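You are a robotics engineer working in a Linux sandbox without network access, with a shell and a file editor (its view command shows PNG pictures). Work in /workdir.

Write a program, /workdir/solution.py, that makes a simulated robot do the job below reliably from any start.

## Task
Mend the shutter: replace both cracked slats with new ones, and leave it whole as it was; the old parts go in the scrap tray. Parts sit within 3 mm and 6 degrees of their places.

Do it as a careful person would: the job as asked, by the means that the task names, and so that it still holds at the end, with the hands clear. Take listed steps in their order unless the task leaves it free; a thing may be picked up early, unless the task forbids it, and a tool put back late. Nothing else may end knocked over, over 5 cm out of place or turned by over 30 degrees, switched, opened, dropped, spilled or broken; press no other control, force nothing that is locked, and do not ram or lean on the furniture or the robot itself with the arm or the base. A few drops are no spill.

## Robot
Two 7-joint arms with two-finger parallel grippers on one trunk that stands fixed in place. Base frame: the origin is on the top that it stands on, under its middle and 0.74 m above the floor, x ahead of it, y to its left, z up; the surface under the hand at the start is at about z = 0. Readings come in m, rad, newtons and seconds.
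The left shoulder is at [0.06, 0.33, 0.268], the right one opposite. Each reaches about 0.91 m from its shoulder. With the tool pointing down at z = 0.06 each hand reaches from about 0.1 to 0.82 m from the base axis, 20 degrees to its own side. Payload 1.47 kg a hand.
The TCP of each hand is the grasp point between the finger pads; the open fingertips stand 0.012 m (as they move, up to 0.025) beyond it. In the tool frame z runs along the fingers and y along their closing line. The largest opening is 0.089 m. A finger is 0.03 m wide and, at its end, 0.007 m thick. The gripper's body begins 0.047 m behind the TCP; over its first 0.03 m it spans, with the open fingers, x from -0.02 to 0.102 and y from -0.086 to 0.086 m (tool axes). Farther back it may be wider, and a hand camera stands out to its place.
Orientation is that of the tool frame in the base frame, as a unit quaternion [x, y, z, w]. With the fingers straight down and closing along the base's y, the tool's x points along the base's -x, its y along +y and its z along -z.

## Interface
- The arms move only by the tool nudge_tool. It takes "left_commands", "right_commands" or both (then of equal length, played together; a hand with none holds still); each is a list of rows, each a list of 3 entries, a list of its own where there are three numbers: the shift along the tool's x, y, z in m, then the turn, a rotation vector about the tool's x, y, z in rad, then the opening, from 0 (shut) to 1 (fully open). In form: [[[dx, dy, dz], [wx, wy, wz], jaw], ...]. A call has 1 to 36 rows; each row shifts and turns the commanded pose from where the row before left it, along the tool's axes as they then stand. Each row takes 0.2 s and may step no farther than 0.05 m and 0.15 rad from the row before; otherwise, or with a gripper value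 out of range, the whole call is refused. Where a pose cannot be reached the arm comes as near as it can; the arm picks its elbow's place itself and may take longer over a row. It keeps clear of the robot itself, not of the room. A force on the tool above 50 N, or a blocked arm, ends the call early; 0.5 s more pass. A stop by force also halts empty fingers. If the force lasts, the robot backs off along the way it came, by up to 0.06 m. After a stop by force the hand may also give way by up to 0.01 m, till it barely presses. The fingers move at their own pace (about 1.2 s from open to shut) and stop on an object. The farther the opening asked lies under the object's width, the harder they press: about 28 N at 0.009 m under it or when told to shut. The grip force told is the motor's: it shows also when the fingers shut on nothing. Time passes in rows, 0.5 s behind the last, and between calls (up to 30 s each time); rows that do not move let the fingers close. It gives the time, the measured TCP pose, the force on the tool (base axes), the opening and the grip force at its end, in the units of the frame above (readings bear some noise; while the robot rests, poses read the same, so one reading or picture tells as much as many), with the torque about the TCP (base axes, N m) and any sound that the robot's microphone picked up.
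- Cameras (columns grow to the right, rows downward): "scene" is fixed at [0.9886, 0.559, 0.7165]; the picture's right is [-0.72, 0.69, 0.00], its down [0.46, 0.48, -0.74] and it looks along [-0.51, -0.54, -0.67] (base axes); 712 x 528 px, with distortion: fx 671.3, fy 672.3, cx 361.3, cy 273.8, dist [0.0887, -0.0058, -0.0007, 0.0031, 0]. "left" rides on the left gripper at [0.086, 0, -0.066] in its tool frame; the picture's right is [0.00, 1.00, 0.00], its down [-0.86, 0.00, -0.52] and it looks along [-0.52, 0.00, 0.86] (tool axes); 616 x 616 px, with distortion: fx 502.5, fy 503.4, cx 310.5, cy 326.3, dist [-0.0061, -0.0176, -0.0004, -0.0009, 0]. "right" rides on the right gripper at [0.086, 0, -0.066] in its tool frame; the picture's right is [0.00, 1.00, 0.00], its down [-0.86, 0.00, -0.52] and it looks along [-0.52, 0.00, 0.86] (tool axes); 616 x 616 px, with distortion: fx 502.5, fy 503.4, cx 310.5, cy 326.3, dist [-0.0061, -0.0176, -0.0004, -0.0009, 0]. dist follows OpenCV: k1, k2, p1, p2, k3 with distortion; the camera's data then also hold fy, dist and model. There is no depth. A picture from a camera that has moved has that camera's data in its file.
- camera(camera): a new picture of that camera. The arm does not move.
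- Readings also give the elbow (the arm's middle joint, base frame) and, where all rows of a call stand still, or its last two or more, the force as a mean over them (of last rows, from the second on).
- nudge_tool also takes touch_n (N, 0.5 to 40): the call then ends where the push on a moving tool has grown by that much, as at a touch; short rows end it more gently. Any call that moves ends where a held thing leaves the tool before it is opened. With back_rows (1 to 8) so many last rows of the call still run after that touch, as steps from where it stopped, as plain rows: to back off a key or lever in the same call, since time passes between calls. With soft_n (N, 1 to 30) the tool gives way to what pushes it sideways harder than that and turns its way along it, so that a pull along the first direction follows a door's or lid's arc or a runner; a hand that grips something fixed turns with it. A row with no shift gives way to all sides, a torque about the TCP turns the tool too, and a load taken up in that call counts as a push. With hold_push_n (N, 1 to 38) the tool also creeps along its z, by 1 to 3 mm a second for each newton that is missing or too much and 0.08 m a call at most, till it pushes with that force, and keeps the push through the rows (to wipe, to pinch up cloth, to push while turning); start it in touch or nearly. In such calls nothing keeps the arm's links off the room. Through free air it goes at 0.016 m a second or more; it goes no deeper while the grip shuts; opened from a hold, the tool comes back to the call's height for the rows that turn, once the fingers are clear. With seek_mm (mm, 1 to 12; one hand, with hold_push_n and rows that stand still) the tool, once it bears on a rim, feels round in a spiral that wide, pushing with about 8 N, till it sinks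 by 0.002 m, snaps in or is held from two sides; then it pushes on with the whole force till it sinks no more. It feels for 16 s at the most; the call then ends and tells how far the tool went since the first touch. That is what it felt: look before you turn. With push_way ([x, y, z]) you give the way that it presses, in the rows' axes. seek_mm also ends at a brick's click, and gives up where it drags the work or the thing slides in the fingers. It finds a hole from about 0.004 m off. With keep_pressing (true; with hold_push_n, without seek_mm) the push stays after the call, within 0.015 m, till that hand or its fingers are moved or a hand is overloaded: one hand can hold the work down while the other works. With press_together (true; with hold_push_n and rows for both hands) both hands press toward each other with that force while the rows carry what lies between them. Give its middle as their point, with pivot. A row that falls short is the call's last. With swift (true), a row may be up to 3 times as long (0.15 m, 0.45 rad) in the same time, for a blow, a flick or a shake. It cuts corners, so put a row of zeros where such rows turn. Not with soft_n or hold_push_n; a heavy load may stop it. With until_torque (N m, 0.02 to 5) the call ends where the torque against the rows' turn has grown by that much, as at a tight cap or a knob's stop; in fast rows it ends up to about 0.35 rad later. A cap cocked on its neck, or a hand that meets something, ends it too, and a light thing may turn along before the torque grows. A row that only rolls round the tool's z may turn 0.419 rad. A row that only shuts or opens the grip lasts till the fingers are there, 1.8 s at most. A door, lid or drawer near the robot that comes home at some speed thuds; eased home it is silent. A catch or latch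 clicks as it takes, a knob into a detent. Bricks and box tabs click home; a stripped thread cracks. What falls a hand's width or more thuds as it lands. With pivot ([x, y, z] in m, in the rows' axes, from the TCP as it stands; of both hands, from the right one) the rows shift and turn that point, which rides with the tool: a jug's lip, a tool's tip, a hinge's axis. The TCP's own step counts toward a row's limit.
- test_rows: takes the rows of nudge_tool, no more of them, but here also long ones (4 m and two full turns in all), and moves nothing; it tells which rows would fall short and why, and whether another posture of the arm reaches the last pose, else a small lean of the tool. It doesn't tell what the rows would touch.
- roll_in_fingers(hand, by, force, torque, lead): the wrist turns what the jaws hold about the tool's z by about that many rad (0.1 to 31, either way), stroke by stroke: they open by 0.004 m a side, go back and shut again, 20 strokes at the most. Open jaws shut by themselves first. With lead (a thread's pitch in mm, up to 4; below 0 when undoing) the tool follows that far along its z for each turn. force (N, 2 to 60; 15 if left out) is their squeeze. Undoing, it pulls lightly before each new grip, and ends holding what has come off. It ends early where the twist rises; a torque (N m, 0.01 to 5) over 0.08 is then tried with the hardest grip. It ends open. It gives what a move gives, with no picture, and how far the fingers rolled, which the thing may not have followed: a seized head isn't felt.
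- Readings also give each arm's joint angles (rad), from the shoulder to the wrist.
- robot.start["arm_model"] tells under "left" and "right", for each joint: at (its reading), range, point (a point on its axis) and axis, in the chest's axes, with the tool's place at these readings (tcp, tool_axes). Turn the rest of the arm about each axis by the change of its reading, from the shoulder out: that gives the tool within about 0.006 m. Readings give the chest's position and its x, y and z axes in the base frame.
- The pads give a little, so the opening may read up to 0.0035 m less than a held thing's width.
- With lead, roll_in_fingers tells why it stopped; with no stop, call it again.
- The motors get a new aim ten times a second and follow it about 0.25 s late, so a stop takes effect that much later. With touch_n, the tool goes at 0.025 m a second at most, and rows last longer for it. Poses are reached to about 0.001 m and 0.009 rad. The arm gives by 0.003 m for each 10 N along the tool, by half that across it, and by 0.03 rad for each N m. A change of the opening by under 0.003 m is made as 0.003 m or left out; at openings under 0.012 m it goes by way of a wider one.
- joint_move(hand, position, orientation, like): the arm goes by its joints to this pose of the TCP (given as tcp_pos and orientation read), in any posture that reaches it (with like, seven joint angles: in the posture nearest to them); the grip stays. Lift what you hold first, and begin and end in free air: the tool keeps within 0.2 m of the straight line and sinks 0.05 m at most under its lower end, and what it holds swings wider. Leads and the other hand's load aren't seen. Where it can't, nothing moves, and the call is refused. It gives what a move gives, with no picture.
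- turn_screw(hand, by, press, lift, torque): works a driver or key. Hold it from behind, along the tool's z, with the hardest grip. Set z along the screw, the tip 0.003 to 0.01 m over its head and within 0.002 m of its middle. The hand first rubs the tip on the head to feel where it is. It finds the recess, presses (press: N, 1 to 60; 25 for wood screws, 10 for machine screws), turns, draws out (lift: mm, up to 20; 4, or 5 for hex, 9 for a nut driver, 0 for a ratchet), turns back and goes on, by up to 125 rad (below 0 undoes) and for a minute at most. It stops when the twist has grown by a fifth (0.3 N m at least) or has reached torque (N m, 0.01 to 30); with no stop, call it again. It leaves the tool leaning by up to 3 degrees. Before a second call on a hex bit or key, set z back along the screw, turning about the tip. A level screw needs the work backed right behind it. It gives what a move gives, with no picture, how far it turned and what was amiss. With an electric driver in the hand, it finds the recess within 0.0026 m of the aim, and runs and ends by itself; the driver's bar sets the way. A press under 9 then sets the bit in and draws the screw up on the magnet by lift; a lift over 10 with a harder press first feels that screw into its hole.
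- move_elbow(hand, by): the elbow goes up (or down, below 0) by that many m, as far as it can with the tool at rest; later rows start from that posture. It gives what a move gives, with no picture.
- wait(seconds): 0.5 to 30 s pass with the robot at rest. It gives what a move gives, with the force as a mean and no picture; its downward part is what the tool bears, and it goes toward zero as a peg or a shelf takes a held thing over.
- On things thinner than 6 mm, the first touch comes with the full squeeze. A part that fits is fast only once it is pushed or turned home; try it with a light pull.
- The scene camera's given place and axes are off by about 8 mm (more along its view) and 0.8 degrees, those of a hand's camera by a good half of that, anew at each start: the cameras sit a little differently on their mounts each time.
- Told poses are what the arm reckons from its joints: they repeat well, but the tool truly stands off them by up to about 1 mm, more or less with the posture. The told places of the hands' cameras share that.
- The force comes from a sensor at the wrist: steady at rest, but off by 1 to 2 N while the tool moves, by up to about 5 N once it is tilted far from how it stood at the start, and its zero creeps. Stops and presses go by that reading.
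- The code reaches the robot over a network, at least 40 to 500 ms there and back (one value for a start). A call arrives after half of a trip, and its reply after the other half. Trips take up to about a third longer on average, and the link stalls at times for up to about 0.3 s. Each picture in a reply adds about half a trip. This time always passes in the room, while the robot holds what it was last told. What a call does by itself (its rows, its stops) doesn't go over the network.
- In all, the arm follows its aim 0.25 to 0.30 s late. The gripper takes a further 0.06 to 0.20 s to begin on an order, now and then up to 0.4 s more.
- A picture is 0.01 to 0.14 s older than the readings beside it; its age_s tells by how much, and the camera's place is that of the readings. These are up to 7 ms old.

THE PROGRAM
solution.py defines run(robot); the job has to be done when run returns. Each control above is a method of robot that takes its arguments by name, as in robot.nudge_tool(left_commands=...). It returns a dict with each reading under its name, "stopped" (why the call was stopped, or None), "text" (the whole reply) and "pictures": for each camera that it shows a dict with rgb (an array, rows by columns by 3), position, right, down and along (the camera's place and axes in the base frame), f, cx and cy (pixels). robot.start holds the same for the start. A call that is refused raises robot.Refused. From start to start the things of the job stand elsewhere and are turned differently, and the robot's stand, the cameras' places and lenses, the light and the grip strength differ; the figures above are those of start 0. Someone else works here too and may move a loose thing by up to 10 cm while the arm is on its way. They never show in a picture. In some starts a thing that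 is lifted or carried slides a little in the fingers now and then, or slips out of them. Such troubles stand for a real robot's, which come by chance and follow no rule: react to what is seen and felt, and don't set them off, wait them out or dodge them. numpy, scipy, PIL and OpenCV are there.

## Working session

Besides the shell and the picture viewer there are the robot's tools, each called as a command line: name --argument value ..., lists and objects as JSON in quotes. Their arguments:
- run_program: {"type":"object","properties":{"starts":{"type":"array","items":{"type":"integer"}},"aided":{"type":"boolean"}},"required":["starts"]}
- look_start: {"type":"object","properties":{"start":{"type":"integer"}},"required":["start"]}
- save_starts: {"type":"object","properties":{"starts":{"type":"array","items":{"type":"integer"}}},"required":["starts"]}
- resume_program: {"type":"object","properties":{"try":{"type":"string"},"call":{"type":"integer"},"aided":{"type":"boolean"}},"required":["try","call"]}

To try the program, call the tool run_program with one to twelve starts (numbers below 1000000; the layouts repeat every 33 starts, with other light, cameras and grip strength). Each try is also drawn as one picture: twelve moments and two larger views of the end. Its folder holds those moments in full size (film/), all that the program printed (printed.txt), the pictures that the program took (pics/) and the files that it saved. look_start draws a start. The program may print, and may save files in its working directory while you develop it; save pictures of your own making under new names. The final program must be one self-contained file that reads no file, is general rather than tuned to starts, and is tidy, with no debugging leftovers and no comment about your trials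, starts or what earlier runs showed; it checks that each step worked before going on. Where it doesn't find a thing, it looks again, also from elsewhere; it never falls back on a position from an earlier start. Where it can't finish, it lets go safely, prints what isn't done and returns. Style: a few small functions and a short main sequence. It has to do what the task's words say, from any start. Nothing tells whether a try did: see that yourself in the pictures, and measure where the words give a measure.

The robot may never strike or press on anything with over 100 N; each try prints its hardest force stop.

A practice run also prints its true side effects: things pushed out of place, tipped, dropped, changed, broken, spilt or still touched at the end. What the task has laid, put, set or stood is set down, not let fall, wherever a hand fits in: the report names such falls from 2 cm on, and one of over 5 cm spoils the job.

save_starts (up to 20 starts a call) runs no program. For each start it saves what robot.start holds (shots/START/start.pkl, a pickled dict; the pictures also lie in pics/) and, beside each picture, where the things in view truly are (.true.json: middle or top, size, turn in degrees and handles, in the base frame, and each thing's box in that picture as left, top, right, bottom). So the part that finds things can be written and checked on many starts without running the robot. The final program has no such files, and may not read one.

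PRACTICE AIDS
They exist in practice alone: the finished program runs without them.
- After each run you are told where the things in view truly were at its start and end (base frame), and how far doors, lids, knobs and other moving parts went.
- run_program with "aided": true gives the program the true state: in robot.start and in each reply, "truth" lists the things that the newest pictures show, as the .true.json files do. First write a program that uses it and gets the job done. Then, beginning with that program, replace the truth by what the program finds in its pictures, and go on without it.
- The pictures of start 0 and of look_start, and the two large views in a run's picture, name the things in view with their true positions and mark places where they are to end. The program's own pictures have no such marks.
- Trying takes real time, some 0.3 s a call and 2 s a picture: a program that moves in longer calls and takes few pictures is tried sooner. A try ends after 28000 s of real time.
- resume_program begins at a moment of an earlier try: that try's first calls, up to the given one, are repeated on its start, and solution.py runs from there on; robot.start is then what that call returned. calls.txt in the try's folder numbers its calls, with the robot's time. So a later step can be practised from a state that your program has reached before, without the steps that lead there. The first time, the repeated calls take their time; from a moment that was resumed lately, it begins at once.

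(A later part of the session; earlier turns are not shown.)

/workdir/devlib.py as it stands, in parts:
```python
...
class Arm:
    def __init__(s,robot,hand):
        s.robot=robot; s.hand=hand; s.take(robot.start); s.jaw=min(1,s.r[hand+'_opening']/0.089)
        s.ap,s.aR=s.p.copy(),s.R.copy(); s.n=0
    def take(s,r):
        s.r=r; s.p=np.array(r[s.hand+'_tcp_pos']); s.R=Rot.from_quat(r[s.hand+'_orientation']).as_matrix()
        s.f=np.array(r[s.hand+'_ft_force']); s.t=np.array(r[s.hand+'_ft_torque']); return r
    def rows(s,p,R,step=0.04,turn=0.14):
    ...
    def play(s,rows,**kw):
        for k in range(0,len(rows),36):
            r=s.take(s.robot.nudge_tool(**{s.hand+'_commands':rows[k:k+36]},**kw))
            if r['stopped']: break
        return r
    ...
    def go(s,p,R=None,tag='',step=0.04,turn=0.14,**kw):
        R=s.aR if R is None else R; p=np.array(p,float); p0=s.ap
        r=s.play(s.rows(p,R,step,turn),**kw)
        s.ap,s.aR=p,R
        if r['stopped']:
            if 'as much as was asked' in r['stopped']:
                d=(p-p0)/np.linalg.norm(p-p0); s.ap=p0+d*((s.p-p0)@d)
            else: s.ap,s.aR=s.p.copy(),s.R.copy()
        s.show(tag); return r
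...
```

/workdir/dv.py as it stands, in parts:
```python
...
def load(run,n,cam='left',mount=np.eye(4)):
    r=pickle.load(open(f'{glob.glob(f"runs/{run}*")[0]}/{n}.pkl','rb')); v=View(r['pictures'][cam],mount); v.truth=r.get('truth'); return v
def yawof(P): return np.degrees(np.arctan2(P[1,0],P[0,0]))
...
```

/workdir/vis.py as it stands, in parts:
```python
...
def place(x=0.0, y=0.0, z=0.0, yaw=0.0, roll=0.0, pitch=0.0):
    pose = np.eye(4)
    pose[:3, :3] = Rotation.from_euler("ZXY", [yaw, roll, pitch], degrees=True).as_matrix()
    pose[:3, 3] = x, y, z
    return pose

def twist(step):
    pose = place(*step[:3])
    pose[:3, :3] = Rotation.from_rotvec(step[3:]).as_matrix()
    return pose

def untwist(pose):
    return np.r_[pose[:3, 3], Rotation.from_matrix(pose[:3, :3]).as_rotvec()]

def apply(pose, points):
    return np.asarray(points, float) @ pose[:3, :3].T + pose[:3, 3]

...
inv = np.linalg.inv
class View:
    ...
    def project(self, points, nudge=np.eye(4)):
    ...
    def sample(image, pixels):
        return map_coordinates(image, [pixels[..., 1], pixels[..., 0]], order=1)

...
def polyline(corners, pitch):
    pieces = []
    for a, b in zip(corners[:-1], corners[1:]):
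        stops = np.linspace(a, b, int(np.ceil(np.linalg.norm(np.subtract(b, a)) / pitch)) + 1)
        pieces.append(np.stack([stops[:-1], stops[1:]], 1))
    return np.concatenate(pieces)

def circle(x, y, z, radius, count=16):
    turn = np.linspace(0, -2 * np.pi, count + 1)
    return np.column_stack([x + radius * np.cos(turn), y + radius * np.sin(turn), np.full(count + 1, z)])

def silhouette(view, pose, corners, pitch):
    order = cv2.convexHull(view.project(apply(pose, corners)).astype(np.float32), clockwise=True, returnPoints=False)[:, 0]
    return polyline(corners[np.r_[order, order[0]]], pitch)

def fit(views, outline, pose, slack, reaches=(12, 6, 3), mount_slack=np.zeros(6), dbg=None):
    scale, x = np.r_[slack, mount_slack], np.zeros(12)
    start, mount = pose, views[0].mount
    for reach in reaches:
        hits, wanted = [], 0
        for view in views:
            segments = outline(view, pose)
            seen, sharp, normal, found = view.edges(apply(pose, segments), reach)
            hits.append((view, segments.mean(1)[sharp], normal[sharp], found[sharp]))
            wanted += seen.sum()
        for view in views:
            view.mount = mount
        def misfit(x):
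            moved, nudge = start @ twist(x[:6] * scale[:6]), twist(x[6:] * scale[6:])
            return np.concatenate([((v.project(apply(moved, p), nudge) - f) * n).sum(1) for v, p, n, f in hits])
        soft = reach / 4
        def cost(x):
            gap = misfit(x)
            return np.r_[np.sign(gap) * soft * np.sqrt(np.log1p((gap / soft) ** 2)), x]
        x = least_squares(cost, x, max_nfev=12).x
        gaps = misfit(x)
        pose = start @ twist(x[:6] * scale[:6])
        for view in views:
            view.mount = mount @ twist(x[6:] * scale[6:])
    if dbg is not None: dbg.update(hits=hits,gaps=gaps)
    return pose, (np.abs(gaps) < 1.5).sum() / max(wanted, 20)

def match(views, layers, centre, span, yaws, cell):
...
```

View /workdir/v/a.png

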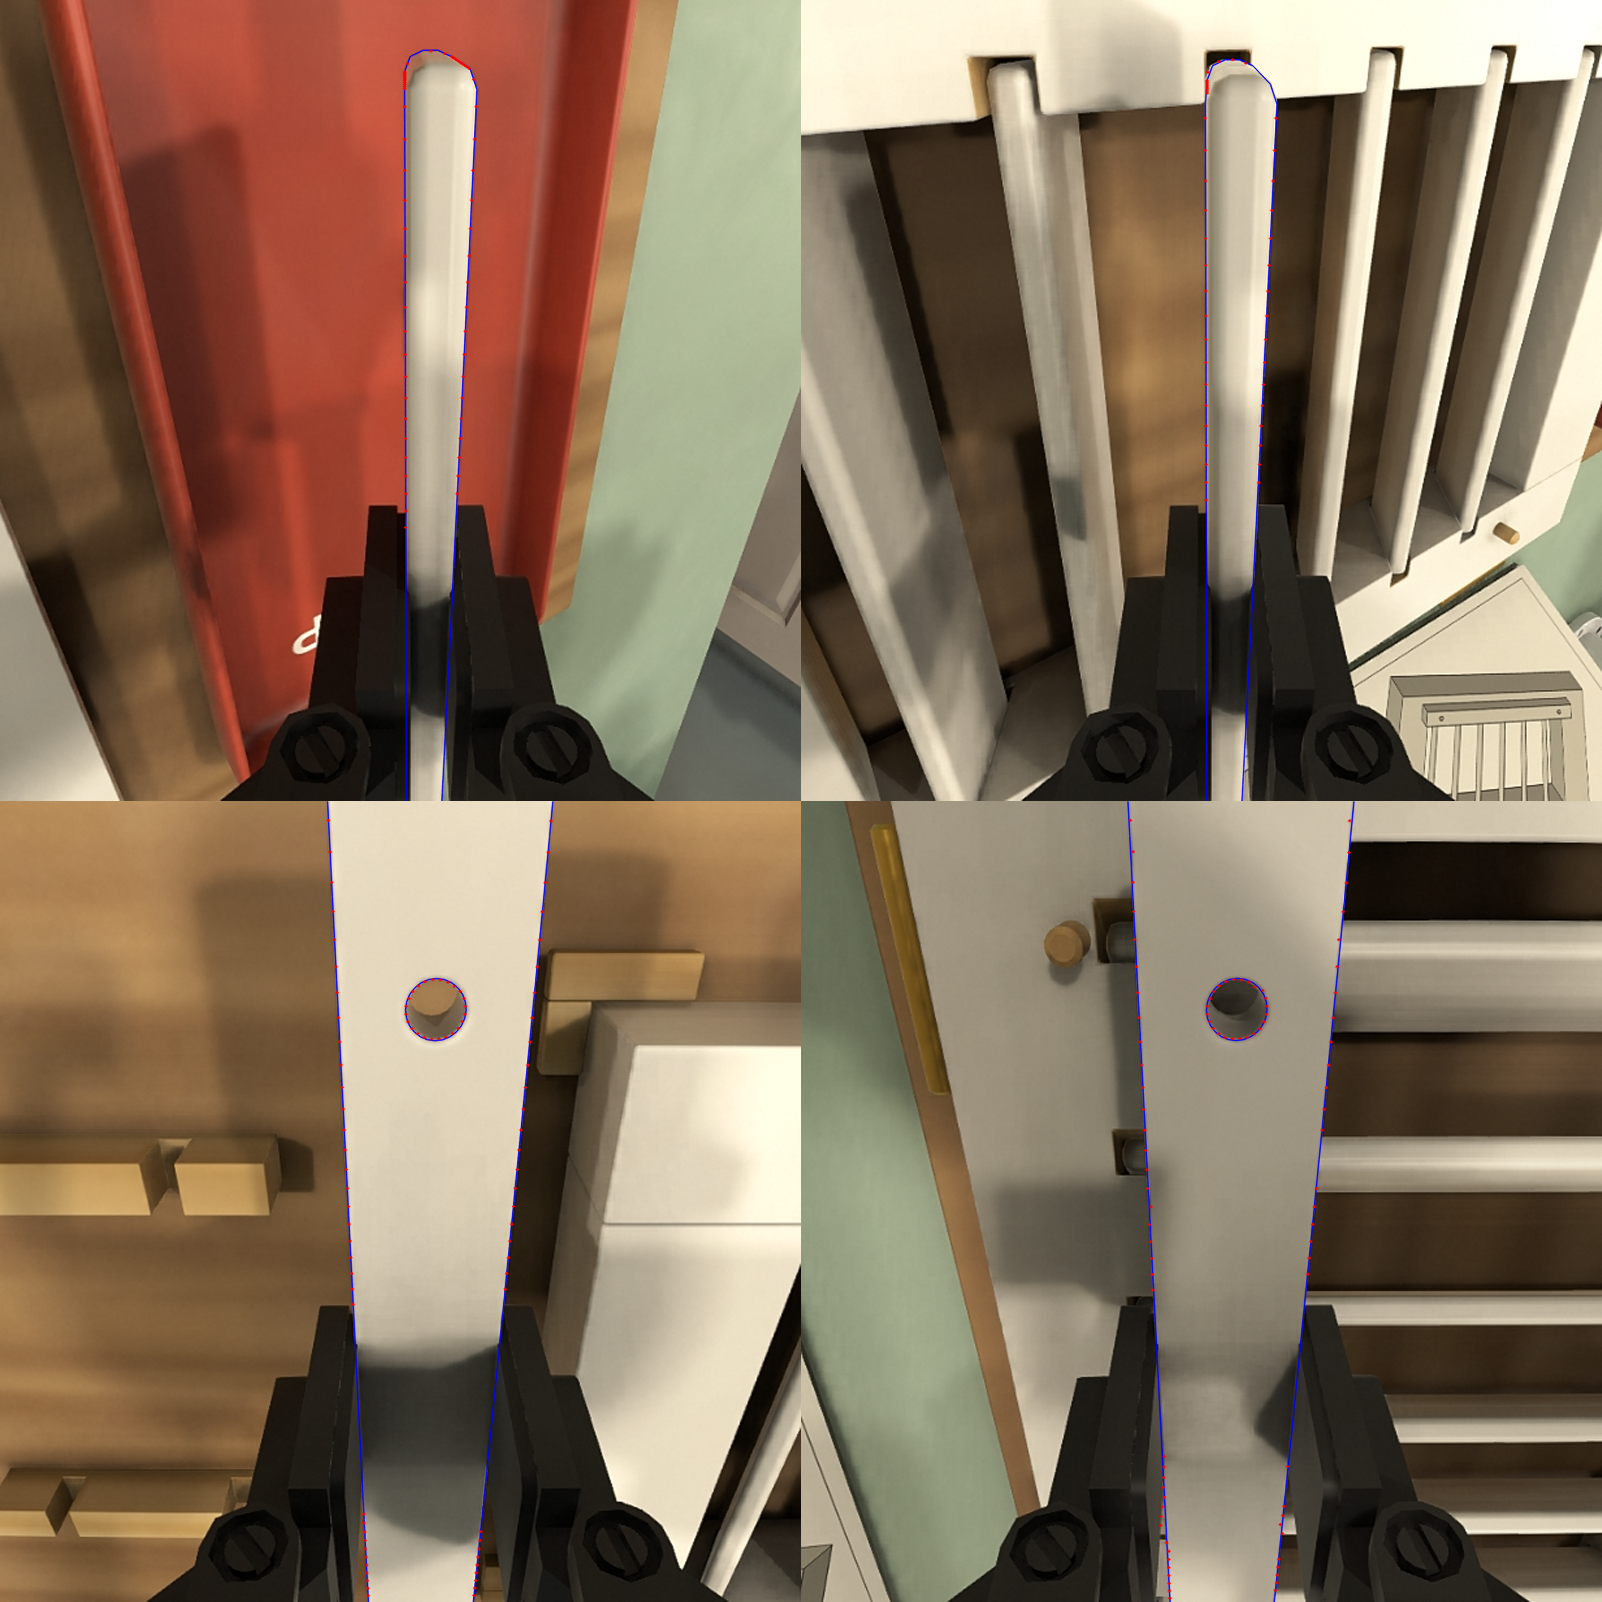

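```bash
cd /workdir; python3 - <<'E'
s=open('vis.py').read()
s=s.replace('''def silhouette(view, pose, corners, pitch):
    order = cv2.convexHull(view.project(apply(pose, corners)).astype(np.float32), clockwise=True, returnPoints=False)[:, 0]
    return polyline(corners[np.r_[order, order[0]]], pitch)
''','''def silhouette(view, pose, corners):
    pixels = view.project(apply(pose, corners))
    order = cv2.convexHull(pixels.astype(np.float32), clockwise=True, returnPoints=False)[:, 0]
    order = np.r_[order, order[0]]
    pieces = []
    for a, b in zip(order[:-1], order[1:]):
        length = np.linalg.norm(pixels[a] - pixels[b])
        if length > 1.5:
            stops = np.linspace(corners[a], corners[b], 2 + int(min(length / 12, 50)))
            pieces.append(np.stack([stops[:-1], stops[1:]], 1))
    return np.concatenate(pieces or [np.zeros((0, 2, 3))])
''')
s=s.replace("def fit(views, outline, pose, slack, reaches=(12, 6, 3), mount_slack=np.zeros(6), dbg=None):","def fit(views, outline, pose, slack, reaches=(16, 8, 3), mount_slack=np.zeros(6), dbg=None):")
open('vis.py','w').write(s)
E
cat > job.py <<'E'
from vis import *

BOARD_Z, FRAME_Z, TRAY_Z = 0.010, 0.046, 0.014
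SLAT, STRIP = (0.168, 0.007, 0.036), (0.27, 0.024, 0.013)
GROOVES = np.linspace(-0.1, 0.1, 6)
PEG_U, PEG_V = 0.089, 0.11
SLAT_GRASP = place(0.02, 0, 0.022, roll=180)
STRIP_GRASP = place(0.035, 0, 0.0205, roll=180)
PARK = place(0.40, -0.55, 0.33, yaw=180, roll=180)
OPEN = 0.089

def note(*a, **k): pass

class Trouble(Exception):
    pass

class Dropped(Trouble):
    pass

def slat_seat(k): return place(0, GROOVES[k], 0.030, roll=-35)
def strip_seat(side): return place(side * PEG_U, 0, FRAME_Z + STRIP[2] / 2, yaw=90)
def yaw_of(pose): return np.degrees(np.arctan2(pose[1, 0], pose[0, 0]))
def raised(pose, dz): return place(z=dz) @ pose
def apart(a, b, reach=0.1):
    ends = [(reach, 0, 0), (-reach, 0, 0)]
    return np.linalg.norm(apply(a, ends) - apply(b, ends), axis=1).max()

def rounded_box(size, radius):
    ball = np.array([d for d in itertools.product((0, 1), repeat=3) if any(d)], float)
    corner = np.array(size) / 2 - radius + radius * ball / np.linalg.norm(ball, axis=1, keepdims=True)
    return np.concatenate([corner * signs for signs in itertools.product((1, -1), repeat=3)])

def frame_outline(view, pose):
    eye = apply(inv(pose), view.told[:3, 3])
    corners = np.array([(0.115 * a, 0.17 * b, FRAME_Z) for a, b in ((1, -1), (1, 1), (-1, 1), (-1, -1), (1, -1))])
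    return [polyline([a, b], 0.01) for a, b in zip(corners[:-1], corners[1:]) if np.cross(b - a, eye - a)[2] > 0]

def stile_outline(view, pose, side):
    pieces = []
    for v in (PEG_V, -PEG_V):
        peg = [circle(side * PEG_U, v, z, r) for z, r in ((FRAME_Z, 0.003), (0.054, 0.003), (0.055, 0.002))]
        pieces.append(silhouette(view, pose, np.vstack(peg))[:, ::-1])
    for v in GROOVES + 0.0112:
        notch = [(0.077, -0.0049), (0.0852, -0.0049), (0.0852, 0.0049), (0.077, 0.0049)]
        pieces.append(polyline([(side * a, v + b, FRAME_Z) for a, b in notch[::-side]], 0.003))
        pieces.append(polyline([(side * 0.077, v - b, FRAME_Z) for b in (0.008, 0.032)[::side]], 0.006))
    return pieces

def shutter_outline(covered, bare):
    def outline(view, pose):
        pieces = frame_outline(view, pose)
        for side in covered:
            pieces += [polyline(circle(side * PEG_U, v, FRAME_Z + STRIP[2], 0.0037), 1) for v in (PEG_V, -PEG_V)]
            pieces.append(polyline([(side * 0.077, v, FRAME_Z + STRIP[2]) for v in (0.12, -0.12)[::side]], 0.01))
        for side in bare:
            pieces += stile_outline(view, pose, side)
        return np.concatenate(pieces)
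    return outline

def slat_outline(view, pose):
    return silhouette(view, pose, rounded_box(SLAT, 0.0028))

def strip_outline(view, pose):
    holes = [polyline(circle(x, 0, STRIP[2] / 2, 0.0037, 24), 1) for x in (PEG_V, -PEG_V)]
    return np.concatenate([silhouette(view, pose, rounded_box(STRIP, 0.0007))] + holes)

def ring(length, width, band, weight):
    return ([(0, s * (width + band) / 2, length, band, weight * 0.35) for s in (1, -1)]
            + [(s * (length + band) / 2, 0, band, width, weight * 0.15) for s in (1, -1)])

def patch(colour, z, length, width, gap, band):
    return [(colour, z, [(0, 0, length, width, 0.5)] + ring(length + 2 * gap, width + 2 * gap, band, -0.5))]

SHUTTER_LOOK = [("white", FRAME_Z, ring(0.17, 0.27, 0.03, 0.4)),
                ("wood", BOARD_Z, [(0, 0.21, 0.26, 0.04, 0.1), (0, -0.21, 0.26, 0.04, 0.1), (0.155, 0, 0.03, 0.8, 0.15), (0, 0.385, 0.28, 0.04, 0.1)]),
                ("red", 0.02, [(0.01, -0.31, 0.18, 0.08, 0.15)])]
TRAY_LOOK = patch("red", 0.03, 0.22, 0.12, 0.003, 0.015)
STRIP_LOOK = patch("white", 0.02, 0.27, 0.024, 0.003, 0.008)
SLAT_LOOK = patch("white", 0.035, 0.17, 0.008, 0.008, 0.008)

HELD = (0.004, 0.001, 0.004, 0.01, 0.06, 0.01)
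RESTING = (0.01, 0.01, 0.001, 0.003, 0.003, 0.05)

class Arm:
    def __init__(self, robot, hand):
        self.robot, self.hand, self.mount, self.holding = robot, hand, np.eye(4), False
        self.read(robot.start)
        self.width = min(self.opening, OPEN)

    def read(self, reply):
        self.reply = reply
        self.pose = place(*reply[self.hand + "_tcp_pos"])
        self.pose[:3, :3] = Rotation.from_quat(reply[self.hand + "_orientation"]).as_matrix()
        self.force = np.array(reply[self.hand + "_ft_force"])
        self.opening = reply[self.hand + "_opening"]

    def send(self, steps, **options):
        rows = [[list(s[:3]), list(s[3:]), self.width / OPEN] for s in np.asarray(steps, float).tolist()]
        for first in range(0, len(rows), 36):
            self.read(self.robot.nudge_tool(**{self.hand + "_commands": rows[first:first + 36]}, **options))
            if self.reply["stopped"]:
                break
        if self.holding and self.opening < 0.003:
            raise Dropped("the part left the fingers")
        return self.reply["stopped"]

    def move(self, goal, step=0.04, **options):
        way = untwist(inv(self.pose) @ goal)
        count = int(max(np.linalg.norm(way[:3]) / step, np.linalg.norm(way[3:]) / 0.14)) + 1
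        stops = [twist(way * k / count) for k in range(count + 1)]
        return self.send([untwist(inv(a) @ b) for a, b in zip(stops[:-1], stops[1:])], **options)

    def go(self, goal, step=0.04):
        stopped = self.move(goal, step)
        if stopped or apart(self.pose, goal) > 0.01:
            raise Trouble(f"the {self.hand} hand did not get to its place: {stopped}")

    def settle(self, goal):
        for _ in range(4):
            self.go(goal)
            if apart(self.pose, goal) < 0.0005:
                break

    def advance(self, distance, step=0.01, **options):
        return self.move(self.pose @ place(z=distance), step, **options)

    def jaws(self, width):
        self.width, self.holding = width, False
        self.send([np.zeros(6)])

    def grip(self, size):
        self.jaws(0)
        self.holding = abs(self.opening - size) < 0.003
        return self.holding

    def look(self):
        return View(self.robot.camera(camera=self.hand)["pictures"][self.hand], self.mount)


class Job:
    def __init__(self, robot):
        self.robot, self.left, self.right = robot, Arm(robot, "left"), Arm(robot, "right")
        self.covered = {1, -1}

    def over(self, u, v, z, yaw=0, roll=0):
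        return self.shutter @ place(u, v, z, roll=roll) @ place(yaw=yaw, roll=180)

    def scene(self):
        return View(self.robot.camera(camera="scene")["pictures"]["scene"])

    def survey(self):
        views = [View(p) for p in self.robot.start["pictures"].values()]
        self.shutter, score = match(views, SHUTTER_LOOK, place(0.45), 0.4, range(-180, 180, 3), 0.008)
        note("coarse", self.shutter, score)
        self.right.width = 0
        self.right.go(PARK)
        views = []
        for spot in ((0, -0.07, 0.26, -90), (0.03, 0, 0.26, 0), (0.03, 0.12, 0.2, 0, -35), (0, 0.07, 0.26, 90)):
            self.left.go(self.over(*spot))
            views.append(self.left.look())
        self.shutter, score = match(views, SHUTTER_LOOK[:1] + [("white", FRAME_Z, ring(0.23, 0.34, 0.02, -0.4))], self.shutter, 0.04, np.arange(-4, 4.1), 0.002)
        note("coarse2", self.shutter, score)
        self.shutter, quality = fit(views, shutter_outline((1, -1), ()), self.shutter, (0.01, 0.01, 0.001, 0.001, 0.001, 0.03), (20, 10, 5, 3, 3), (0.005,) * 3 + (0.01,) * 3)
        self.left.mount = views[0].mount
        note("survey", self.shutter, quality, untwist(self.left.mount) * 1000)
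        x, z = np.meshgrid(np.linspace(-0.06, 0.06, 60), np.linspace(-0.006, 0.012, 12))
        face = np.dstack([x, np.full_like(x, -SLAT[1] / 2), z])
        marks = [1 - views[0].sample(views[0].white, views[0].project(apply(self.shutter @ slat_seat(k), face))).mean() for k in range(6)]
        note("marks", np.round(marks, 2))
        return sorted(np.argsort(marks)[-2:])

    def sight_shutter(self, view, covered=None, bare=None):
        covered = self.covered if covered is None else covered
        bare = {1, -1} - self.covered if bare is None else bare
        pose, quality = fit([view], shutter_outline(covered, bare), self.shutter, (0.004, 0.004, 0.001, 0.002, 0.002, 0.015))
        note("shutter", pose, quality)
        if quality < 0.5:
            raise Trouble("the shutter is not where it was")
        self.shutter = pose

    def sight_held(self, view, outline, grasp):
        pose, quality = fit([view], outline, self.left.pose @ inv(grasp), HELD, (24, 12, 6, 3))
        note("held", np.round(untwist(grasp @ inv(self.left.pose) @ pose) * ([1000] * 3 + [57.3] * 3), 2), quality)
        return inv(pose) @ self.left.pose

    def remove_strip(self, side):
        arm, other = self.left, self.right
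        arm.width = 0.04
        arm.go(raised(self.shutter @ strip_seat(side) @ STRIP_GRASP, 0.07))
        self.sight_shutter(arm.look())
        other.go(self.over(0, -0.148, 0.2, 180))
        other.go(self.over(0, -0.148, 0.082, 180))
        other.advance(0.02, 0.004, touch_n=4)
        other.advance(0.006, 0.002)
        grasp = self.shutter @ strip_seat(side) @ STRIP_GRASP
        arm.go(raised(grasp, 0.02))
        arm.move(grasp, 0.005, touch_n=5)
        if not arm.grip(STRIP[1]):
            raise Trouble("missed the strip")
        arm.advance(-0.022, 0.002)
        self.covered.discard(side)
        other.advance(-0.08, 0.04)
        other.go(PARK)
        spot = self.shutter @ place(0.02, -0.21 * side, BOARD_Z + STRIP[2] / 2)
        arm.go(raised(spot @ STRIP_GRASP, 0.058))
        held = self.sight_held(arm.look(), strip_outline, STRIP_GRASP)
        arm.go(raised(spot @ held, 0.012))
        arm.advance(0.02, 0.003, touch_n=3)
        arm.jaws(0.034)
        arm.advance(-0.1, 0.04)
        return spot

    def scrap_slat(self, k, number):
        arm = self.left
        arm.width = 0.022
        arm.go(self.shutter @ slat_seat(k) @ raised(SLAT_GRASP, 0.06))
        self.sight_shutter(arm.look())
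        grasp = self.shutter @ slat_seat(k) @ SLAT_GRASP
        arm.go(grasp @ place(z=-0.035))
        arm.move(grasp, 0.005, touch_n=5)
        if not arm.grip(SLAT[1]):
            raise Trouble("missed the slat")
        arm.advance(-0.06, 0.005)
        arm.go(self.over(0.03, -0.19, 0.1, 0, -35))
        view = arm.look()
        held = self.sight_held(view, slat_outline, SLAT_GRASP)
        tray, score = match([view], TRAY_LOOK, self.shutter @ place(0.01, -0.31), 0.12, range(-30, 31, 2), 0.003)
        note("tray", tray, score)
        spot = tray @ place(0, (-0.044, 0.002)[number], TRAY_Z + 0.002, roll=-35) @ place(z=SLAT[2] / 2)
        arm.go(raised(spot @ held, 0.03))
        arm.go(raised(spot @ held, 0.008))
        arm.move(raised(spot @ held, -0.008), 0.003, touch_n=3)
        arm.jaws(0.018)
        arm.advance(-0.035)
        arm.go(raised(arm.pose, 0.08))
        arm.look()

    def fit_slat(self, k):
        arm = self.left
        arm.width = 0.03
        arm.go(self.over(0.04, 0.3, 0.22))
        view = arm.look()
        slat, score = match([view], SLAT_LOOK, self.shutter @ place(0.01, 0.3), 0.1, range(-20, 21, 2), 0.002)
        slat, quality = fit([view], slat_outline, raised(slat, 0.032), (0.01, 0.005, 0.001, 0.05, 0.003, 0.05))
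        note("slat", slat, score, quality)
        arm.go(raised(slat @ SLAT_GRASP, 0.06))
        slat, quality = fit([arm.look()], slat_outline, slat, (0.005, 0.005, 0.001, 0.05, 0.003, 0.05))
        note("slat2", slat, quality)
        slat = place(*slat[:3, 3], yaw=yaw_of(slat))
        arm.go(raised(slat @ SLAT_GRASP, 0.03))
        arm.move(slat @ SLAT_GRASP, 0.005, touch_n=5)
        if not arm.grip(SLAT[1]):
            raise Trouble("missed the slat")
        arm.advance(-0.05)
        held = self.sight_held(arm.look(), slat_outline, SLAT_GRASP)
        arm.go(self.shutter @ slat_seat(k) @ place(-0.008, 0, 0.06) @ held)
        view = arm.look()
        self.sight_shutter(view)
        held = self.sight_held(view, slat_outline, held)
        seat = self.shutter @ slat_seat(k)
        arm.settle(seat @ place(z=0.045) @ held)
        arm.advance(0.05, 0.004, touch_n=5)
        short = untwist(inv(seat) @ arm.pose @ inv(held))
        note("slat in", short * 1000)
        if short[2] > 0.004:
            raise Trouble("slat jammed")
        arm.jaws(0.02)
        arm.advance(-0.06, 0.02)
        arm.look()

    def fit_strip(self, side, spot):
        arm = self.left
        arm.width = 0.036
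        arm.go(raised(spot @ STRIP_GRASP, 0.16))
        view = arm.look()
        strip, score = match([view], STRIP_LOOK, place(*spot[:2, 3], yaw=yaw_of(spot)), 0.1, range(-20, 21, 2), 0.002)
        strip, quality = fit([view], strip_outline, raised(strip, 0.0165), RESTING)
        note("strip", strip, score, quality)
        arm.go(raised(strip @ STRIP_GRASP, 0.02))
        arm.move(strip @ STRIP_GRASP, 0.005, touch_n=5)
        if not arm.grip(STRIP[1]):
            raise Trouble("missed the strip")
        arm.advance(-0.06, 0.02)
        held = self.sight_held(arm.look(), strip_outline, STRIP_GRASP)
        arm.go(self.shutter @ place(-0.04 * side, 0, 0.02) @ strip_seat(side) @ held)
        view = arm.look()
        self.sight_shutter(view, (), (side,))
        held = self.sight_held(view, strip_outline, held)
        seat = self.shutter @ strip_seat(side)
        arm.go(raised(seat @ held, 0.02))
        arm.settle(raised(seat @ held, 0.013))
        arm.advance(0.016, 0.002, touch_n=5)
        short = untwist(inv(seat) @ arm.pose @ inv(held))
        note("strip in", short * 1000)
        for _ in range(4):
            arm.advance(0.002)
        arm.advance(-0.008)
        arm.advance(-0.0015)
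        arm.look()
        arm.jaws(0.04)
        arm.advance(-0.07, 0.04)
        self.covered.add(side)
        arm.look()


def run(robot):
    job = Job(robot)
    try:
        cracked = job.survey()
        spots = {side: job.remove_strip(side) for side in (1, -1)}
        for number, k in enumerate(cracked):
            job.scrap_slat(k, number)
            job.fit_slat(k)
        for side in (-1, 1):
            job.fit_strip(side, spots[side])
    except Trouble as why:
        print("NOT DONE:", why)
        job.left.holding = False
        job.left.go(raised(job.left.pose, 0.1))
        job.left.look()
        job.scene()
E
cat > dbg.py <<'E'
"""Development wrapper: logs every call, and the truth where there is one. The program itself never sees the truth."""
import numpy as np, pickle, sys
np.set_printoptions(precision=4,suppress=True,linewidth=200)
class Spy:
    def __init__(s,robot):
        s.r=robot; s.start=dict(robot.start); s.Refused=robot.Refused; s.n=0; s.known=[]; s.t=0
        s.truth(s.start.pop('truth',None))
    def truth(s,T):
        for t in T or []:
            if 'centre' not in t: continue
            same=[k for k in s.known if k['name']==t['name'] and np.linalg.norm(np.subtract(k['centre'],t['centre']))<0.0025 and abs(k['tilt']-t['tilt'])<4]
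            if not same:
                if s.n: print('      TRUE',t['name'],t['centre'],'yaw',t['yaw'],'tilt',t['tilt'],t['foot_top_z'])
                s.known.append(t)
    def __getattr__(s,name):
        def call(**kw):
            s.n+=1
            f=sys._getframe(1); names=[]
            while f and f.f_code.co_name!='run': names.append(f.f_code.co_name); f=f.f_back
            where='>'.join(n for n in names[::-1] if n not in('send','<listcomp>','<dictcomp>','<lambda>'))
            r=getattr(s.r,name)(**kw)
            if name=='camera':
                pickle.dump(dict(r,last=getattr(s,'last',None)),open(f'p{s.n:03d}.pkl','wb')); print(f'{s.n:3d} PIC {kw["camera"]} {where}')
            else:
                h='left' if 'left_commands' in kw or kw.get('hand')=='left' else 'right'
                if h+'_tcp_pos' in r:
                    s.last={k:v for k,v in r.items() if k not in('text','pictures','truth')}
                    st=r['stopped'] or ''
                    if 'as much as was asked' in st: st='TOUCH'
                    print(f"{s.n:3d} {h[0]} t={r['time_s']:.0f} {where} p={r[h+'_tcp_pos']} f={r[h+'_ft_force']} tq={r[h+'_ft_torque']} o={r[h+'_opening']} {r.get('heard','')} {st and 'STOP '+st}")
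                else: print(s.n,name,r['text'])
            r=dict(r); s.truth(r.pop('truth',None))
            return r
        return call
def note(*a):
    out=[]
    for x in a:
        if isinstance(x,np.ndarray) and x.shape==(4,4):
            from scipy.spatial.transform import Rotation
            out.append(f"{x[:3,3]} ypr={np.round(Rotation.from_matrix(x[:3,:3]).as_euler('ZXY',degrees=True),2)}")
        elif isinstance(x,(float,np.floating)): out.append(f'{x:.3f}')
        else: out.append(str(x))
    print('    #',*out)
E
cat > solution.py <<'E'
import sys; sys.path.insert(0,'/workdir')
import job, dbg
job.note=dbg.note
def run(robot):
    job.run(dbg.Spy(robot))
E
```

```text
(no output)
```

run_program --starts '[1]' --aided true

```text
start 1: the program crashed; ended at 111 s after 63 calls; force stops 0; side effects: none; picture: runs/006_start1/film.png
truly, at the start (base frame, m): shutter slat middle [0.485, -0.09, 0.03], turned 90.0 degrees; shutter slat middle [0.485, -0.05, 0.03], turned 90.0 degrees; shutter slat middle [0.495, 0.28, 0.032], turned -174.0 degrees; shutter slat middle [0.495, 0.34, 0.032], turned -174.0 degrees; shutter slat middle [0.485, 0.07, 0.03], turned 90.0 degrees; shutter slat middle [0.485, 0.11, 0.03], turned 90.0 degrees; cover strip middle [0.574, 0.01, 0.053], turned 90.0 degrees; cover strip middle [0.396, 0.01, 0.053], turned 90.0 degrees; cracked slat middle [0.485, -0.01, 0.03], turned 90.0 degrees; cracked slat middle [0.485, 0.03, 0.03], turned 90.0 degrees; scrap tray top [0.495, -0.3, 0.014], turned 90.0 degrees; shutter leaflet middle [0.184, -0.006, 0.133], turned 90.0 degrees; shutter frame middle [0.482, 0.01, 0.033], turned 90.0 degrees; shutter work board middle [0.505, 0.01, 0.014], turned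 90.0 degrees; scrap tray middle [0.495, -0.3, 0.023], turned 90.0 degrees
truly, at the end (base frame, m): shutter slat middle [0.486, -0.09, 0.03], turned 90.0 degrees; shutter slat middle [0.486, -0.05, 0.03], turned 90.0 degrees; shutter slat middle [0.495, 0.28, 0.032], turned -170.0 degrees; shutter slat middle [0.495, 0.34, 0.032], turned -170.0 degrees; shutter slat middle [0.486, 0.07, 0.03], turned 90.0 degrees; shutter slat middle [0.486, 0.11, 0.03], turned 90.0 degrees; cover strip middle [0.504, -0.2, 0.017], turned 0.0 degrees; cover strip middle [0.506, 0.219, 0.017], turned 0.0 degrees; cracked slat middle [0.49, -0.338, 0.018], turned 91.0 degrees; cracked slat middle [0.486, 0.03, 0.03], turned 90.0 degrees; scrap tray top [0.495, -0.301, 0.014], turned 90.0 degrees; shutter frame middle [0.483, 0.01, 0.033], turned 90.0 degrees; shutter work board middle [0.505, 0.01, 0.014], turned 90.0 degrees; washing tub middle [0.165, 0.525, 0.05], turned 90.0 degrees; scrap tray middle [0.495, -0.301, 0.023], turned 90.0 degrees; orange gym shorts middle [0.155, 0.541, 0.041], its own corners (two of the hem, then the upper outer ends) [[0.118, 0.563, 0.006], [0.126, 0.481, 0.006], [0.13, 0.466, 0.032], [0.044, 0.552, 0.019]], the middle of its top edge [0.141, 0.471, 0.076], 17% lying open
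 tq=[0.01, 0.02, 0.05] o=0.0066  STOP TOUCH
      TRUE cracked slat [0.49, -0.341, 0.03] yaw 92.0 tilt 55 [0.013, 0.046]
 57 l t=102 scrap_slat>jaws p=[0.5109, -0.3284, 0.0475] f=[-0.1, -0.1, -0.3] tq=[0.0, -0.02, 0.01] o=0.0179  
      TRUE cracked slat [0.49, -0.339, 0.028] yaw 92.0 tilt 45 [0.013, 0.043]
 58 l t=103 scrap_slat>advance>move p=[0.51, -0.3081, 0.0756] f=[-0.5, 0.1, -0.1] tq=[0.01, -0.07, 0.03] o=0.0179  
      TRUE cracked slat [0.49, -0.338, 0.018] yaw 91.0 tilt 0 [0.014, 0.021]
 59 l t=105 scrap_slat>go>move p=[0.5093, -0.3087, 0.1557] f=[-0.2, -0.2, 0.1] tq=[0.03, -0.04, 0.02] o=0.0179  
 60 PIC left scrap_slat>look
 61 l t=109 fit_slat>go>move p=[0.5289, 0.3103, 0.2195] f=[0.0, 0.0, 0.4] tq=[0.01, 0.0, 0.01] o=0.03  
 62 PIC left fit_slat>look
    # slat [0.4965 0.3393 0.0324] ypr=[-0.21 -0.26 -0.2 ] 0.978 0.952
 63 l t=111 fit_slat>go>move p=[0.5164, 0.34, 0.1152] f=[-0.2, 0.0, 0.4] tq=[0.0, -0.03, 0.01] o=0.03  
      TRUE washing tub [0.165, 0.525, 0.05] yaw 90.0 tilt 0 [0.0, 0.1]
Traceback (most recent call last):
  File "solution.py", line 5, in run
    job.run(dbg.Spy(robot))
    ~~~~~~~^^^^^^^^^^^^^^^^
  File "/workdir/job.py", line 313, in run
    job.fit_slat(k)
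    ~~~~~~~~~~~~^^^
  File "/workdir/job.py", line 246, in fit_slat
    arm.go(raised(slat @ SLAT_GRASP, 0.06))
    ~~~~~~^^^^^^^^^^^^^^^^^^^^^^^^^^^^^^^^^
  File "/workdir/job.py", line 114, in go
    stopped = self.move(goal, step)
  File "/workdir/job.py", line 111, in move
    return self.send([untwist(inv(a) @ b) for a, b in zip(stops[:-1], stops[1:])], **options)
           ~~~~~~~~~^^^^^^^^^^^^^^^^^^^^^^^^^^^^^^^^^^^^^^^^^^^^^^^^^^^^^^^^^^^^^^^^^^^^^^^^^
  File "/workdir/job.py", line 100, in send
    self.read(self.robot.nudge_tool(**{self.hand + "_commands": rows[first:first + 36]}, **options))
              ~~~~~~~~~~~~~~~~~~~~~^^^^^^^^^^^^^^^^^^^^^^^^^^^^^^^^^^^^^^^^^^^^^^^^^^^^^^^^^^^^^^^^
  File "/workdir/dbg.py", line 32, in call
    r=dict(r); s.truth(r.pop('truth',None))
               ~~~~~~~^^^^^^^^^^^^^^^^^^^^^
  File "/workdir/dbg.py", line 13, in truth
    if s.n: print('      TRUE',t['name'],t['centre'],'yaw',t['yaw'],'tilt',t['tilt'],t['foot_top_z'])
                                                           ~^^^^^^^
KeyError: 'yaw'
```

```bash
cd /workdir; python3 - <<'E'
s=open('dbg.py').read()
s=s.replace("if 'centre' not in t: continue","if 'centre' not in t or 'yaw' not in t: continue")
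s=s.replace("class Spy:","import builtins\ndef print(*a):\n    with open('log.txt','a') as f: builtins.print(*a,file=f)\nclass Spy:")
open('dbg.py','w').write(s)
E
cat > lg <<'E'
#!/bin/bash
# lg RUNPREFIX PATTERN
for d in /workdir/runs/$1*; do echo "== $d"; grep -E "${2:-.}" $d/log.txt | sed 's/, /,/g; s/  */ /g' | cut -c1-${3:-190}; done
E
chmod +x lg
```

```text
(no output)
```

run_program --starts '[1,9]' --aided true

```text
start 1: the program crashed; ended at 213 s after 140 calls; force stops 0; side effects: none; picture: runs/007_start1/film.png
truly, at the start (base frame, m): shutter slat middle [0.485, -0.09, 0.03], turned 90.0 degrees; shutter slat middle [0.485, -0.05, 0.03], turned 90.0 degrees; shutter slat middle [0.495, 0.28, 0.032], turned -174.0 degrees; shutter slat middle [0.495, 0.34, 0.032], turned -174.0 degrees; shutter slat middle [0.485, 0.07, 0.03], turned 90.0 degrees; shutter slat middle [0.485, 0.11, 0.03], turned 90.0 degrees; cover strip middle [0.574, 0.01, 0.053], turned 90.0 degrees; cover strip middle [0.396, 0.01, 0.053], turned 90.0 degrees; cracked slat middle [0.485, -0.01, 0.03], turned 90.0 degrees; cracked slat middle [0.485, 0.03, 0.03], turned 90.0 degrees; scrap tray top [0.495, -0.3, 0.014], turned 90.0 degrees; shutter leaflet middle [0.184, -0.006, 0.133], turned 90.0 degrees; shutter frame middle [0.482, 0.01, 0.033], turned 90.0 degrees; shutter work board middle [0.505, 0.01, 0.014], turned 90.0 degrees; scrap tray middle [0.495, -0.3, 0.023], turned 90.0 degrees
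truly, at the end (base frame, m): shutter slat middle [0.486, -0.09, 0.029], turned 90.0 degrees; shutter slat middle [0.486, -0.05, 0.029], turned 90.0 degrees; shutter slat middle [0.485, 0.03, 0.029], turned 90.0 degrees; shutter slat middle [0.486, -0.01, 0.029], turned 90.0 degrees; shutter slat middle [0.486, 0.07, 0.029], turned 90.0 degrees; shutter slat middle [0.486, 0.11, 0.029], turned 90.0 degrees; cover strip middle [0.504, -0.2, 0.017], turned 0.0 degrees; cover strip middle [0.397, 0.011, 0.054], turned 90.0 degrees; cracked slat middle [0.489, -0.337, 0.018], turned 92.0 degrees; cracked slat middle [0.489, -0.287, 0.018], turned 93.0 degrees; scrap tray top [0.496, -0.301, 0.014], turned 90.0 degrees; scrap tray middle [0.496, -0.301, 0.023], turned 90.0 degrees; shutter frame middle [0.483, 0.01, 0.033], turned 90.0 degrees; shutter work board middle [0.505, 0.01, 0.014], turned 90.0 degrees; shutter leaflet middle [0.184, -0.006, 0.133], turned 90.0 degrees
NOT DONE: the left hand did not get to its place: None
Traceback (most recent call last):
  File "/workdir/job.py", line 315, in run
    job.fit_strip(side, spots[side])
    ~~~~~~~~~~~~~^^^^^^^^^^^^^^^^^^^
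  File "/workdir/job.py", line 274, in fit_strip
    arm.go(raised(spot @ STRIP_GRASP, 0.16))
    ~~~~~~^^^^^^^^^^^^^^^^^^^^^^^^^^^^^^^^^^
  File "/workdir/job.py", line 116, in go
    raise Trouble(f"the {self.hand} hand did not get to its place: {stopped}")
job.Trouble: the left hand did not get to its place: None

During handling of the above exception, another exception occurred:

Traceback (most recent call last):
  File "solution.py", line 5, in run
    job.run(dbg.Spy(robot))
    ~~~~~~~^^^^^^^^^^^^^^^^
  File "/workdir/job.py", line 319, in run
    job.left.go(raised(job.left.pose, 0.1))
    ~~~~~~~~~~~^^^^^^^^^^^^^^^^^^^^^^^^^^^^
  File "/workdir/job.py", line 116, in go
    raise Trouble(f"the {self.hand} hand did not get to its place: {stopped}")
job.Trouble: the left hand did not get to its place: None

start 9: the program ran to its end; ended at 22 s after 15 calls; force stops 0; side effects: none; picture: runs/007_start9/film.png
truly, at the start (base frame, m): shutter slat middle [0.385, -0.018, 0.03], turned 45.0 degrees; shutter slat middle [0.414, 0.011, 0.03], turned 45.0 degrees; shutter slat middle [0.654, 0.237, 0.032], turned 141.0 degrees; shutter slat middle [0.696, 0.279, 0.032], turned 141.0 degrees; shutter slat middle [0.499, 0.096, 0.03], turned 45.0 degrees; shutter slat middle [0.527, 0.124, 0.03], turned 45.0 degrees; cover strip middle [0.519, -0.01, 0.053], turned 45.0 degrees; cover strip middle [0.393, 0.116, 0.053], turned 45.0 degrees; cracked slat middle [0.442, 0.039, 0.03], turned 45.0 degrees; cracked slat middle [0.47, 0.067, 0.03], turned 45.0 degrees; scrap tray top [0.244, -0.173, 0.014], turned 45.0 degrees; shutter leaflet middle [0.299, 0.32, 0.133], turned 51.0 degrees; shutter frame middle [0.454, 0.055, 0.033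], turned 45.0 degrees; shutter work board middle [0.47, 0.039, 0.014], turned 45.0 degrees
truly, at the end (base frame, m): shutter slat middle [0.385, -0.018, 0.03], turned 45.0 degrees; shutter slat middle [0.414, 0.011, 0.03], turned 45.0 degrees; shutter slat middle [0.654, 0.237, 0.032], turned 141.0 degrees; shutter slat middle [0.696, 0.279, 0.032], turned 141.0 degrees; shutter slat middle [0.499, 0.096, 0.03], turned 45.0 degrees; shutter slat middle [0.527, 0.124, 0.03], turned 45.0 degrees; cover strip middle [0.519, -0.01, 0.053], turned 45.0 degrees; cover strip middle [0.393, 0.116, 0.053], turned 45.0 degrees; cracked slat middle [0.442, 0.039, 0.03], turned 45.0 degrees; cracked slat middle [0.47, 0.067, 0.03], turned 45.0 degrees; scrap tray top [0.244, -0.173, 0.014], turned 45.0 degrees; shutter frame middle [0.454, 0.055, 0.033], turned 45.0 degrees; shutter work board middle [0.47, 0.039, 0.014], turned 45.0 degrees; scrap tray middle [0.244, -0.173, 0.023], turned 45.0 degrees; shutter leaflet middle [0.299, 0.32, 0.133], turned 51.0 degrees
NOT DONE: the right hand did not get to its place: None
```

```bash
cd /workdir; ./lg 007_start1 '#' | head -40;  ./lg 007_start1 | tail -22; ./lg 007_start9 | tail -8; python3 - <<'E'
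import pickle,glob
for f in sorted(glob.glob('runs/007_start1/p*.pkl'))[::2]:
    r=pickle.load(open(f,'rb'))['last']; print(f[-8:],r['left_tcp_pos'],r['left_joint angles'],r['left_elbow'])
E
```

```text
== /workdir/runs/007_start1
 # coarse [0.49 0. 0. ] ypr=[-0. 0. 0.] 0.867
 # coarse2 [0.488 0.014 0. ] ypr=[1. 0. 0.] 0.555
 # survey [0.4861 0.0092 0.0001] ypr=[-0.13 -0.01 -0.07] 0.997 [ 0.5011 -4.711 -1.5085 3.6382 3.5114 -0.2588]
 # marks [0.02 0. 0.59 0.74 0.09 0. ]
 # shutter [0.4862 0.0094 0. ] ypr=[-0.11 -0. -0.07] 1.000
 # held [ 1.61 -0.51 -0.07 0.07 0.46 -0.02] 1.000
 # shutter [0.4866 0.0094 0.0004] ypr=[-0.16 -0.03 -0.06] 0.988
 # held [ 1.79 -0.72 -0.24 0.02 0.32 0.02] 1.000
 # shutter [ 0.487 0.0099 -0.0002] ypr=[-0.1 -0.15 -0.19] 0.988
 # held [ 2.09 -0.27 3.5 -0.06 -0.12 -0.2 ] 1.000
 # tray [ 0.4904 -0.3061 0.0007] ypr=[ 1.9 -0.16 -0.18] 0.672
 # slat [0.4952 0.3392 0.0314] ypr=[-0.14 -0.36 -0.17] 0.992 0.919
 # slat2 [0.4967 0.3394 0.0329] ypr=[-0.07 -0.1 -0.14] 1.000
 # held [-0.41 -0.64 1.15 0.23 0.47 -0.01] 0.833
 # shutter [ 0.4872 0.0099 -0.0003] ypr=[-0.09 -0.21 -0.22] 0.993
 # held [ 0.07 0.31 0.42 -0. -0.16 -0.09] 1.000
 # slat in [0.6647 0.0388 2.8278 0.8479 5.2116 2.9778]
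 # shutter [ 0.4872 0.0098 -0.0002] ypr=[-0.1 -0.11 -0.19] 1.000
 # held [ 0.24 -1.05 2.63 -0.02 -0.27 -0.3 ] 1.000
 # tray [ 0.4906 -0.3062 0.0004] ypr=[ 1.9 -0.12 -0.18] 0.499
 # slat [0.4937 0.2773 0.0304] ypr=[-0.19 -5.21 -0.21] 0.969 0.917
 # slat2 [0.4954 0.2786 0.032 ] ypr=[-0.05 -3.65 -0.12] 0.917
 # held [ 1.56 -0.49 2.45 0.24 0.45 -0.07] 0.968
 # shutter [ 0.487 0.0095 -0.0002] ypr=[-0.14 -0.1 -0.18] 1.000
 # held [ 0.47 0.08 0.79 -0.07 -0.11 -0.07] 1.000
 # slat in [ 0.5919 -0.1318 2.625 1.983 1.4713 -0.6908]
 # strip [0.507 0.2199 0.0165] ypr=[-0.18 -0. -0.03] 0.899 1.000
 # held [-0.11 -0.6 0.26 -0.01 0.34 -0.08] 1.000
 # shutter [0.4868 0.0099 0.0001] ypr=[-0.11 -0.1 -0.2 ] 0.937
 # held [-1.6 0.09 0.46 0.05 0.39 -0.18] 0.894
 # strip in [-0.7526 0.2189 2.7145 2.7254 9.6281 -2.6697]
 # held [-1.6 0.09 0.46 0.05 0.39 -0.18] 0.894
123 l t=193 fit_strip>go>move p=[0.3965,0.0462,0.092] f=[-0.1,-0.3,-0.3] tq=[0.06,0.0,0.01] o=0.0242 
 TRUE cover strip [0.396,0.01,0.071] yaw 90.0 tilt 0 [0.064,0.078]
124 l t=194 fit_strip>settle>go>move p=[0.3973,0.0471,0.0854] f=[-0.1,-0.2,-0.1] tq=[0.05,-0.01,0.02] o=0.0242 
 TRUE cover strip [0.397,0.011,0.064] yaw 90.0 tilt 1 [0.056,0.073]
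125 l t=195 fit_strip>settle>go>move p=[0.3974,0.047,0.0853] f=[-0.1,-0.1,-0.1] tq=[0.02,-0.02,0.01] o=0.0242 
126 l t=196 fit_strip>settle>go>move p=[0.3966,0.0462,0.0861] f=[-0.1,0.0,-0.2] tq=[0.02,-0.02,0.01] o=0.0242 
127 l t=197 fit_strip>settle>go>move p=[0.3969,0.0463,0.0849] f=[0.2,-0.3,0.0] tq=[0.05,0.03,0.01] o=0.0242 
128 l t=199 fit_strip>advance>move p=[0.3969,0.0461,0.0748] f=[-0.8,0.4,1.4] tq=[-0.21,-0.05,0.01] o=0.0242 STOP TOUCH
 # strip in [-0.7526 0.2189 2.7145 2.7254 9.6281 -2.6697]
129 l t=200 fit_strip>advance>move p=[0.3971,0.0462,0.0745] f=[-2.6,0.8,5.0] tq=[-0.22,0.06,0.01] o=0.0242 
130 l t=201 fit_strip>advance>move p=[0.3971,0.0462,0.0745] f=[-2.0,1.3,8.9] tq=[-0.12,0.09,-0.03] o=0.0242 
131 l t=202 fit_strip>advance>move p=[0.3972,0.0462,0.0744] f=[-5.5,2.2,14.6] tq=[-0.08,0.13,0.04] o=0.0242 
132 l t=203 fit_strip>advance>move p=[0.3972,0.0461,0.0743] f=[-7.4,4.1,19.4] tq=[-0.09,0.13,0.03] o=0.0242 
133 l t=204 fit_strip>advance>move p=[0.3969,0.0468,0.0748] f=[-1.0,-1.3,1.1] tq=[-0.14,-0.01,-0.05] o=0.0242 
134 l t=205 fit_strip>advance>move p=[0.397,0.0466,0.0756] f=[-0.2,-0.8,0.0] tq=[0.04,0.01,0.0] o=0.0242 
135 PIC left fit_strip>look
136 l t=207 fit_strip>jaws p=[0.3971,0.0466,0.0755] f=[0.0,0.0,0.4] tq=[0.0,0.0,0.01] o=0.0402 
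137 l t=208 fit_strip>advance>move p=[0.3966,0.0459,0.1461] f=[0.2,-0.1,0.4] tq=[0.02,0.04,0.01] o=0.0402 
138 PIC left fit_strip>look
139 l t=212 fit_strip>go>move p=[0.5321,-0.1901,0.1942] f=[0.0,-0.1,0.9] tq=[0.01,0.0,0.0] o=0.0359 
140 l t=213 go>move p=[0.5315,-0.1892,0.1985] f=[-0.3,-0.3,0.7] tq=[0.04,-0.05,0.0] o=0.0359 
 # marks [0. 0. 0.58 0.58 0.01 0. ]
 10 l t=16 remove_strip>go>move p=[0.5433,0.0132,0.1436] f=[-0.1,0.2,-0.2] tq=[-0.03,-0.02,0.0] o=0.0395 
 11 PIC left remove_strip>look
 # shutter [0.4564 0.0524 0.0001] ypr=[-45.04 -0.08 0.04] 1.000
 12 r t=20 remove_strip>go>move p=[0.3661,-0.1907,0.2356] f=[0.1,-0.2,-0.3] tq=[0.04,0.01,0.0] o=0.0 
 13 l t=22 go>move p=[0.5437,0.0139,0.2424] f=[0.9,0.2,0.5] tq=[-0.03,0.13,0.0] o=0.0395 
 14 PIC left look
 15 PIC scene scene
p003.pkl [0.4903, -0.0703, 0.26] [0.997, 0.408, -0.319, 1.433, 0.131, 1.319, -0.901] [0.162, 0.2029, 0.5169]
p007.pkl [0.52, 0.12, 0.2009] [0.826, 0.094, -0.628, 2.129, 0.819, 0.976, -0.291] [0.13, 0.3, 0.5559]
p011.pkl [0.5752, 0.0439, 0.1434] [0.881, 0.525, -0.461, 1.634, 0.264, 1.049, 1.911] [0.1969, 0.2001, 0.4979]
p029.pkl [0.3958, 0.0441, 0.1419] [1.049, 0.017, -0.34, 2.29, -0.003, 0.829, 2.279] [0.1022, 0.2921, 0.5602]
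p047.pkl [0.507, 0.036, 0.0984] [0.464, 0.305, -0.031, 2.147, 1.004, 0.677, -0.379] [0.1842, 0.27, 0.5321]
p060.pkl [0.5081, -0.3079, 0.1554] [0.953, 0.878, -0.106, 1.145, 0.684, 0.719, 0.506] [0.215, 0.1218, 0.415]
p064.pkl [0.5156, 0.3398, 0.1135] [0.581, 0.14, -0.613, 2.258, 0.127, 0.768, -0.122] [0.1461, 0.3089, 0.552]
p071.pkl [0.5009, 0.0363, 0.0954] [0.651, 0.298, -0.22, 2.173, 1.108, 0.691, -0.445] [0.1749, 0.2569, 0.5331]
p081.pkl [0.507, 0.0766, 0.0974] [0.576, 0.272, -0.237, 2.197, 1.056, 0.745, -0.482] [0.1741, 0.2711, 0.5371]
p094.pkl [0.5082, -0.261, 0.1563] [0.977, 0.733, -0.18, 1.384, 0.826, 0.682, 0.347] [0.1989, 0.1409, 0.4511]
p098.pkl [0.5139, 0.2795, 0.1121] [0.744, 0.15, -0.67, 2.26, 0.255, 0.771, -0.113] [0.144, 0.297, 0.5519]
p105.pkl [0.4971, 0.076, 0.0937] [0.661, 0.262, -0.312, 2.231, 1.098, 0.737, -0.504] [0.1679, 0.2667, 0.5379]
p115.pkl [0.5419, 0.22, 0.1967] [0.749, 0.127, -0.546, 2.004, 0.084, 1.028, 0.164] [0.138, 0.2939, 0.5531]
p122.pkl [0.4377, 0.0447, 0.0912] [1.283, 0.269, -0.646, 2.196, 0.223, 0.75, 2.061] [0.124, 0.226, 0.539]
p138.pkl [0.3966, 0.0459, 0.1461] [1.356, 0.014, -0.654, 2.278, 0.002, 0.852, 2.279] [0.101, 0.2921, 0.5601]
```

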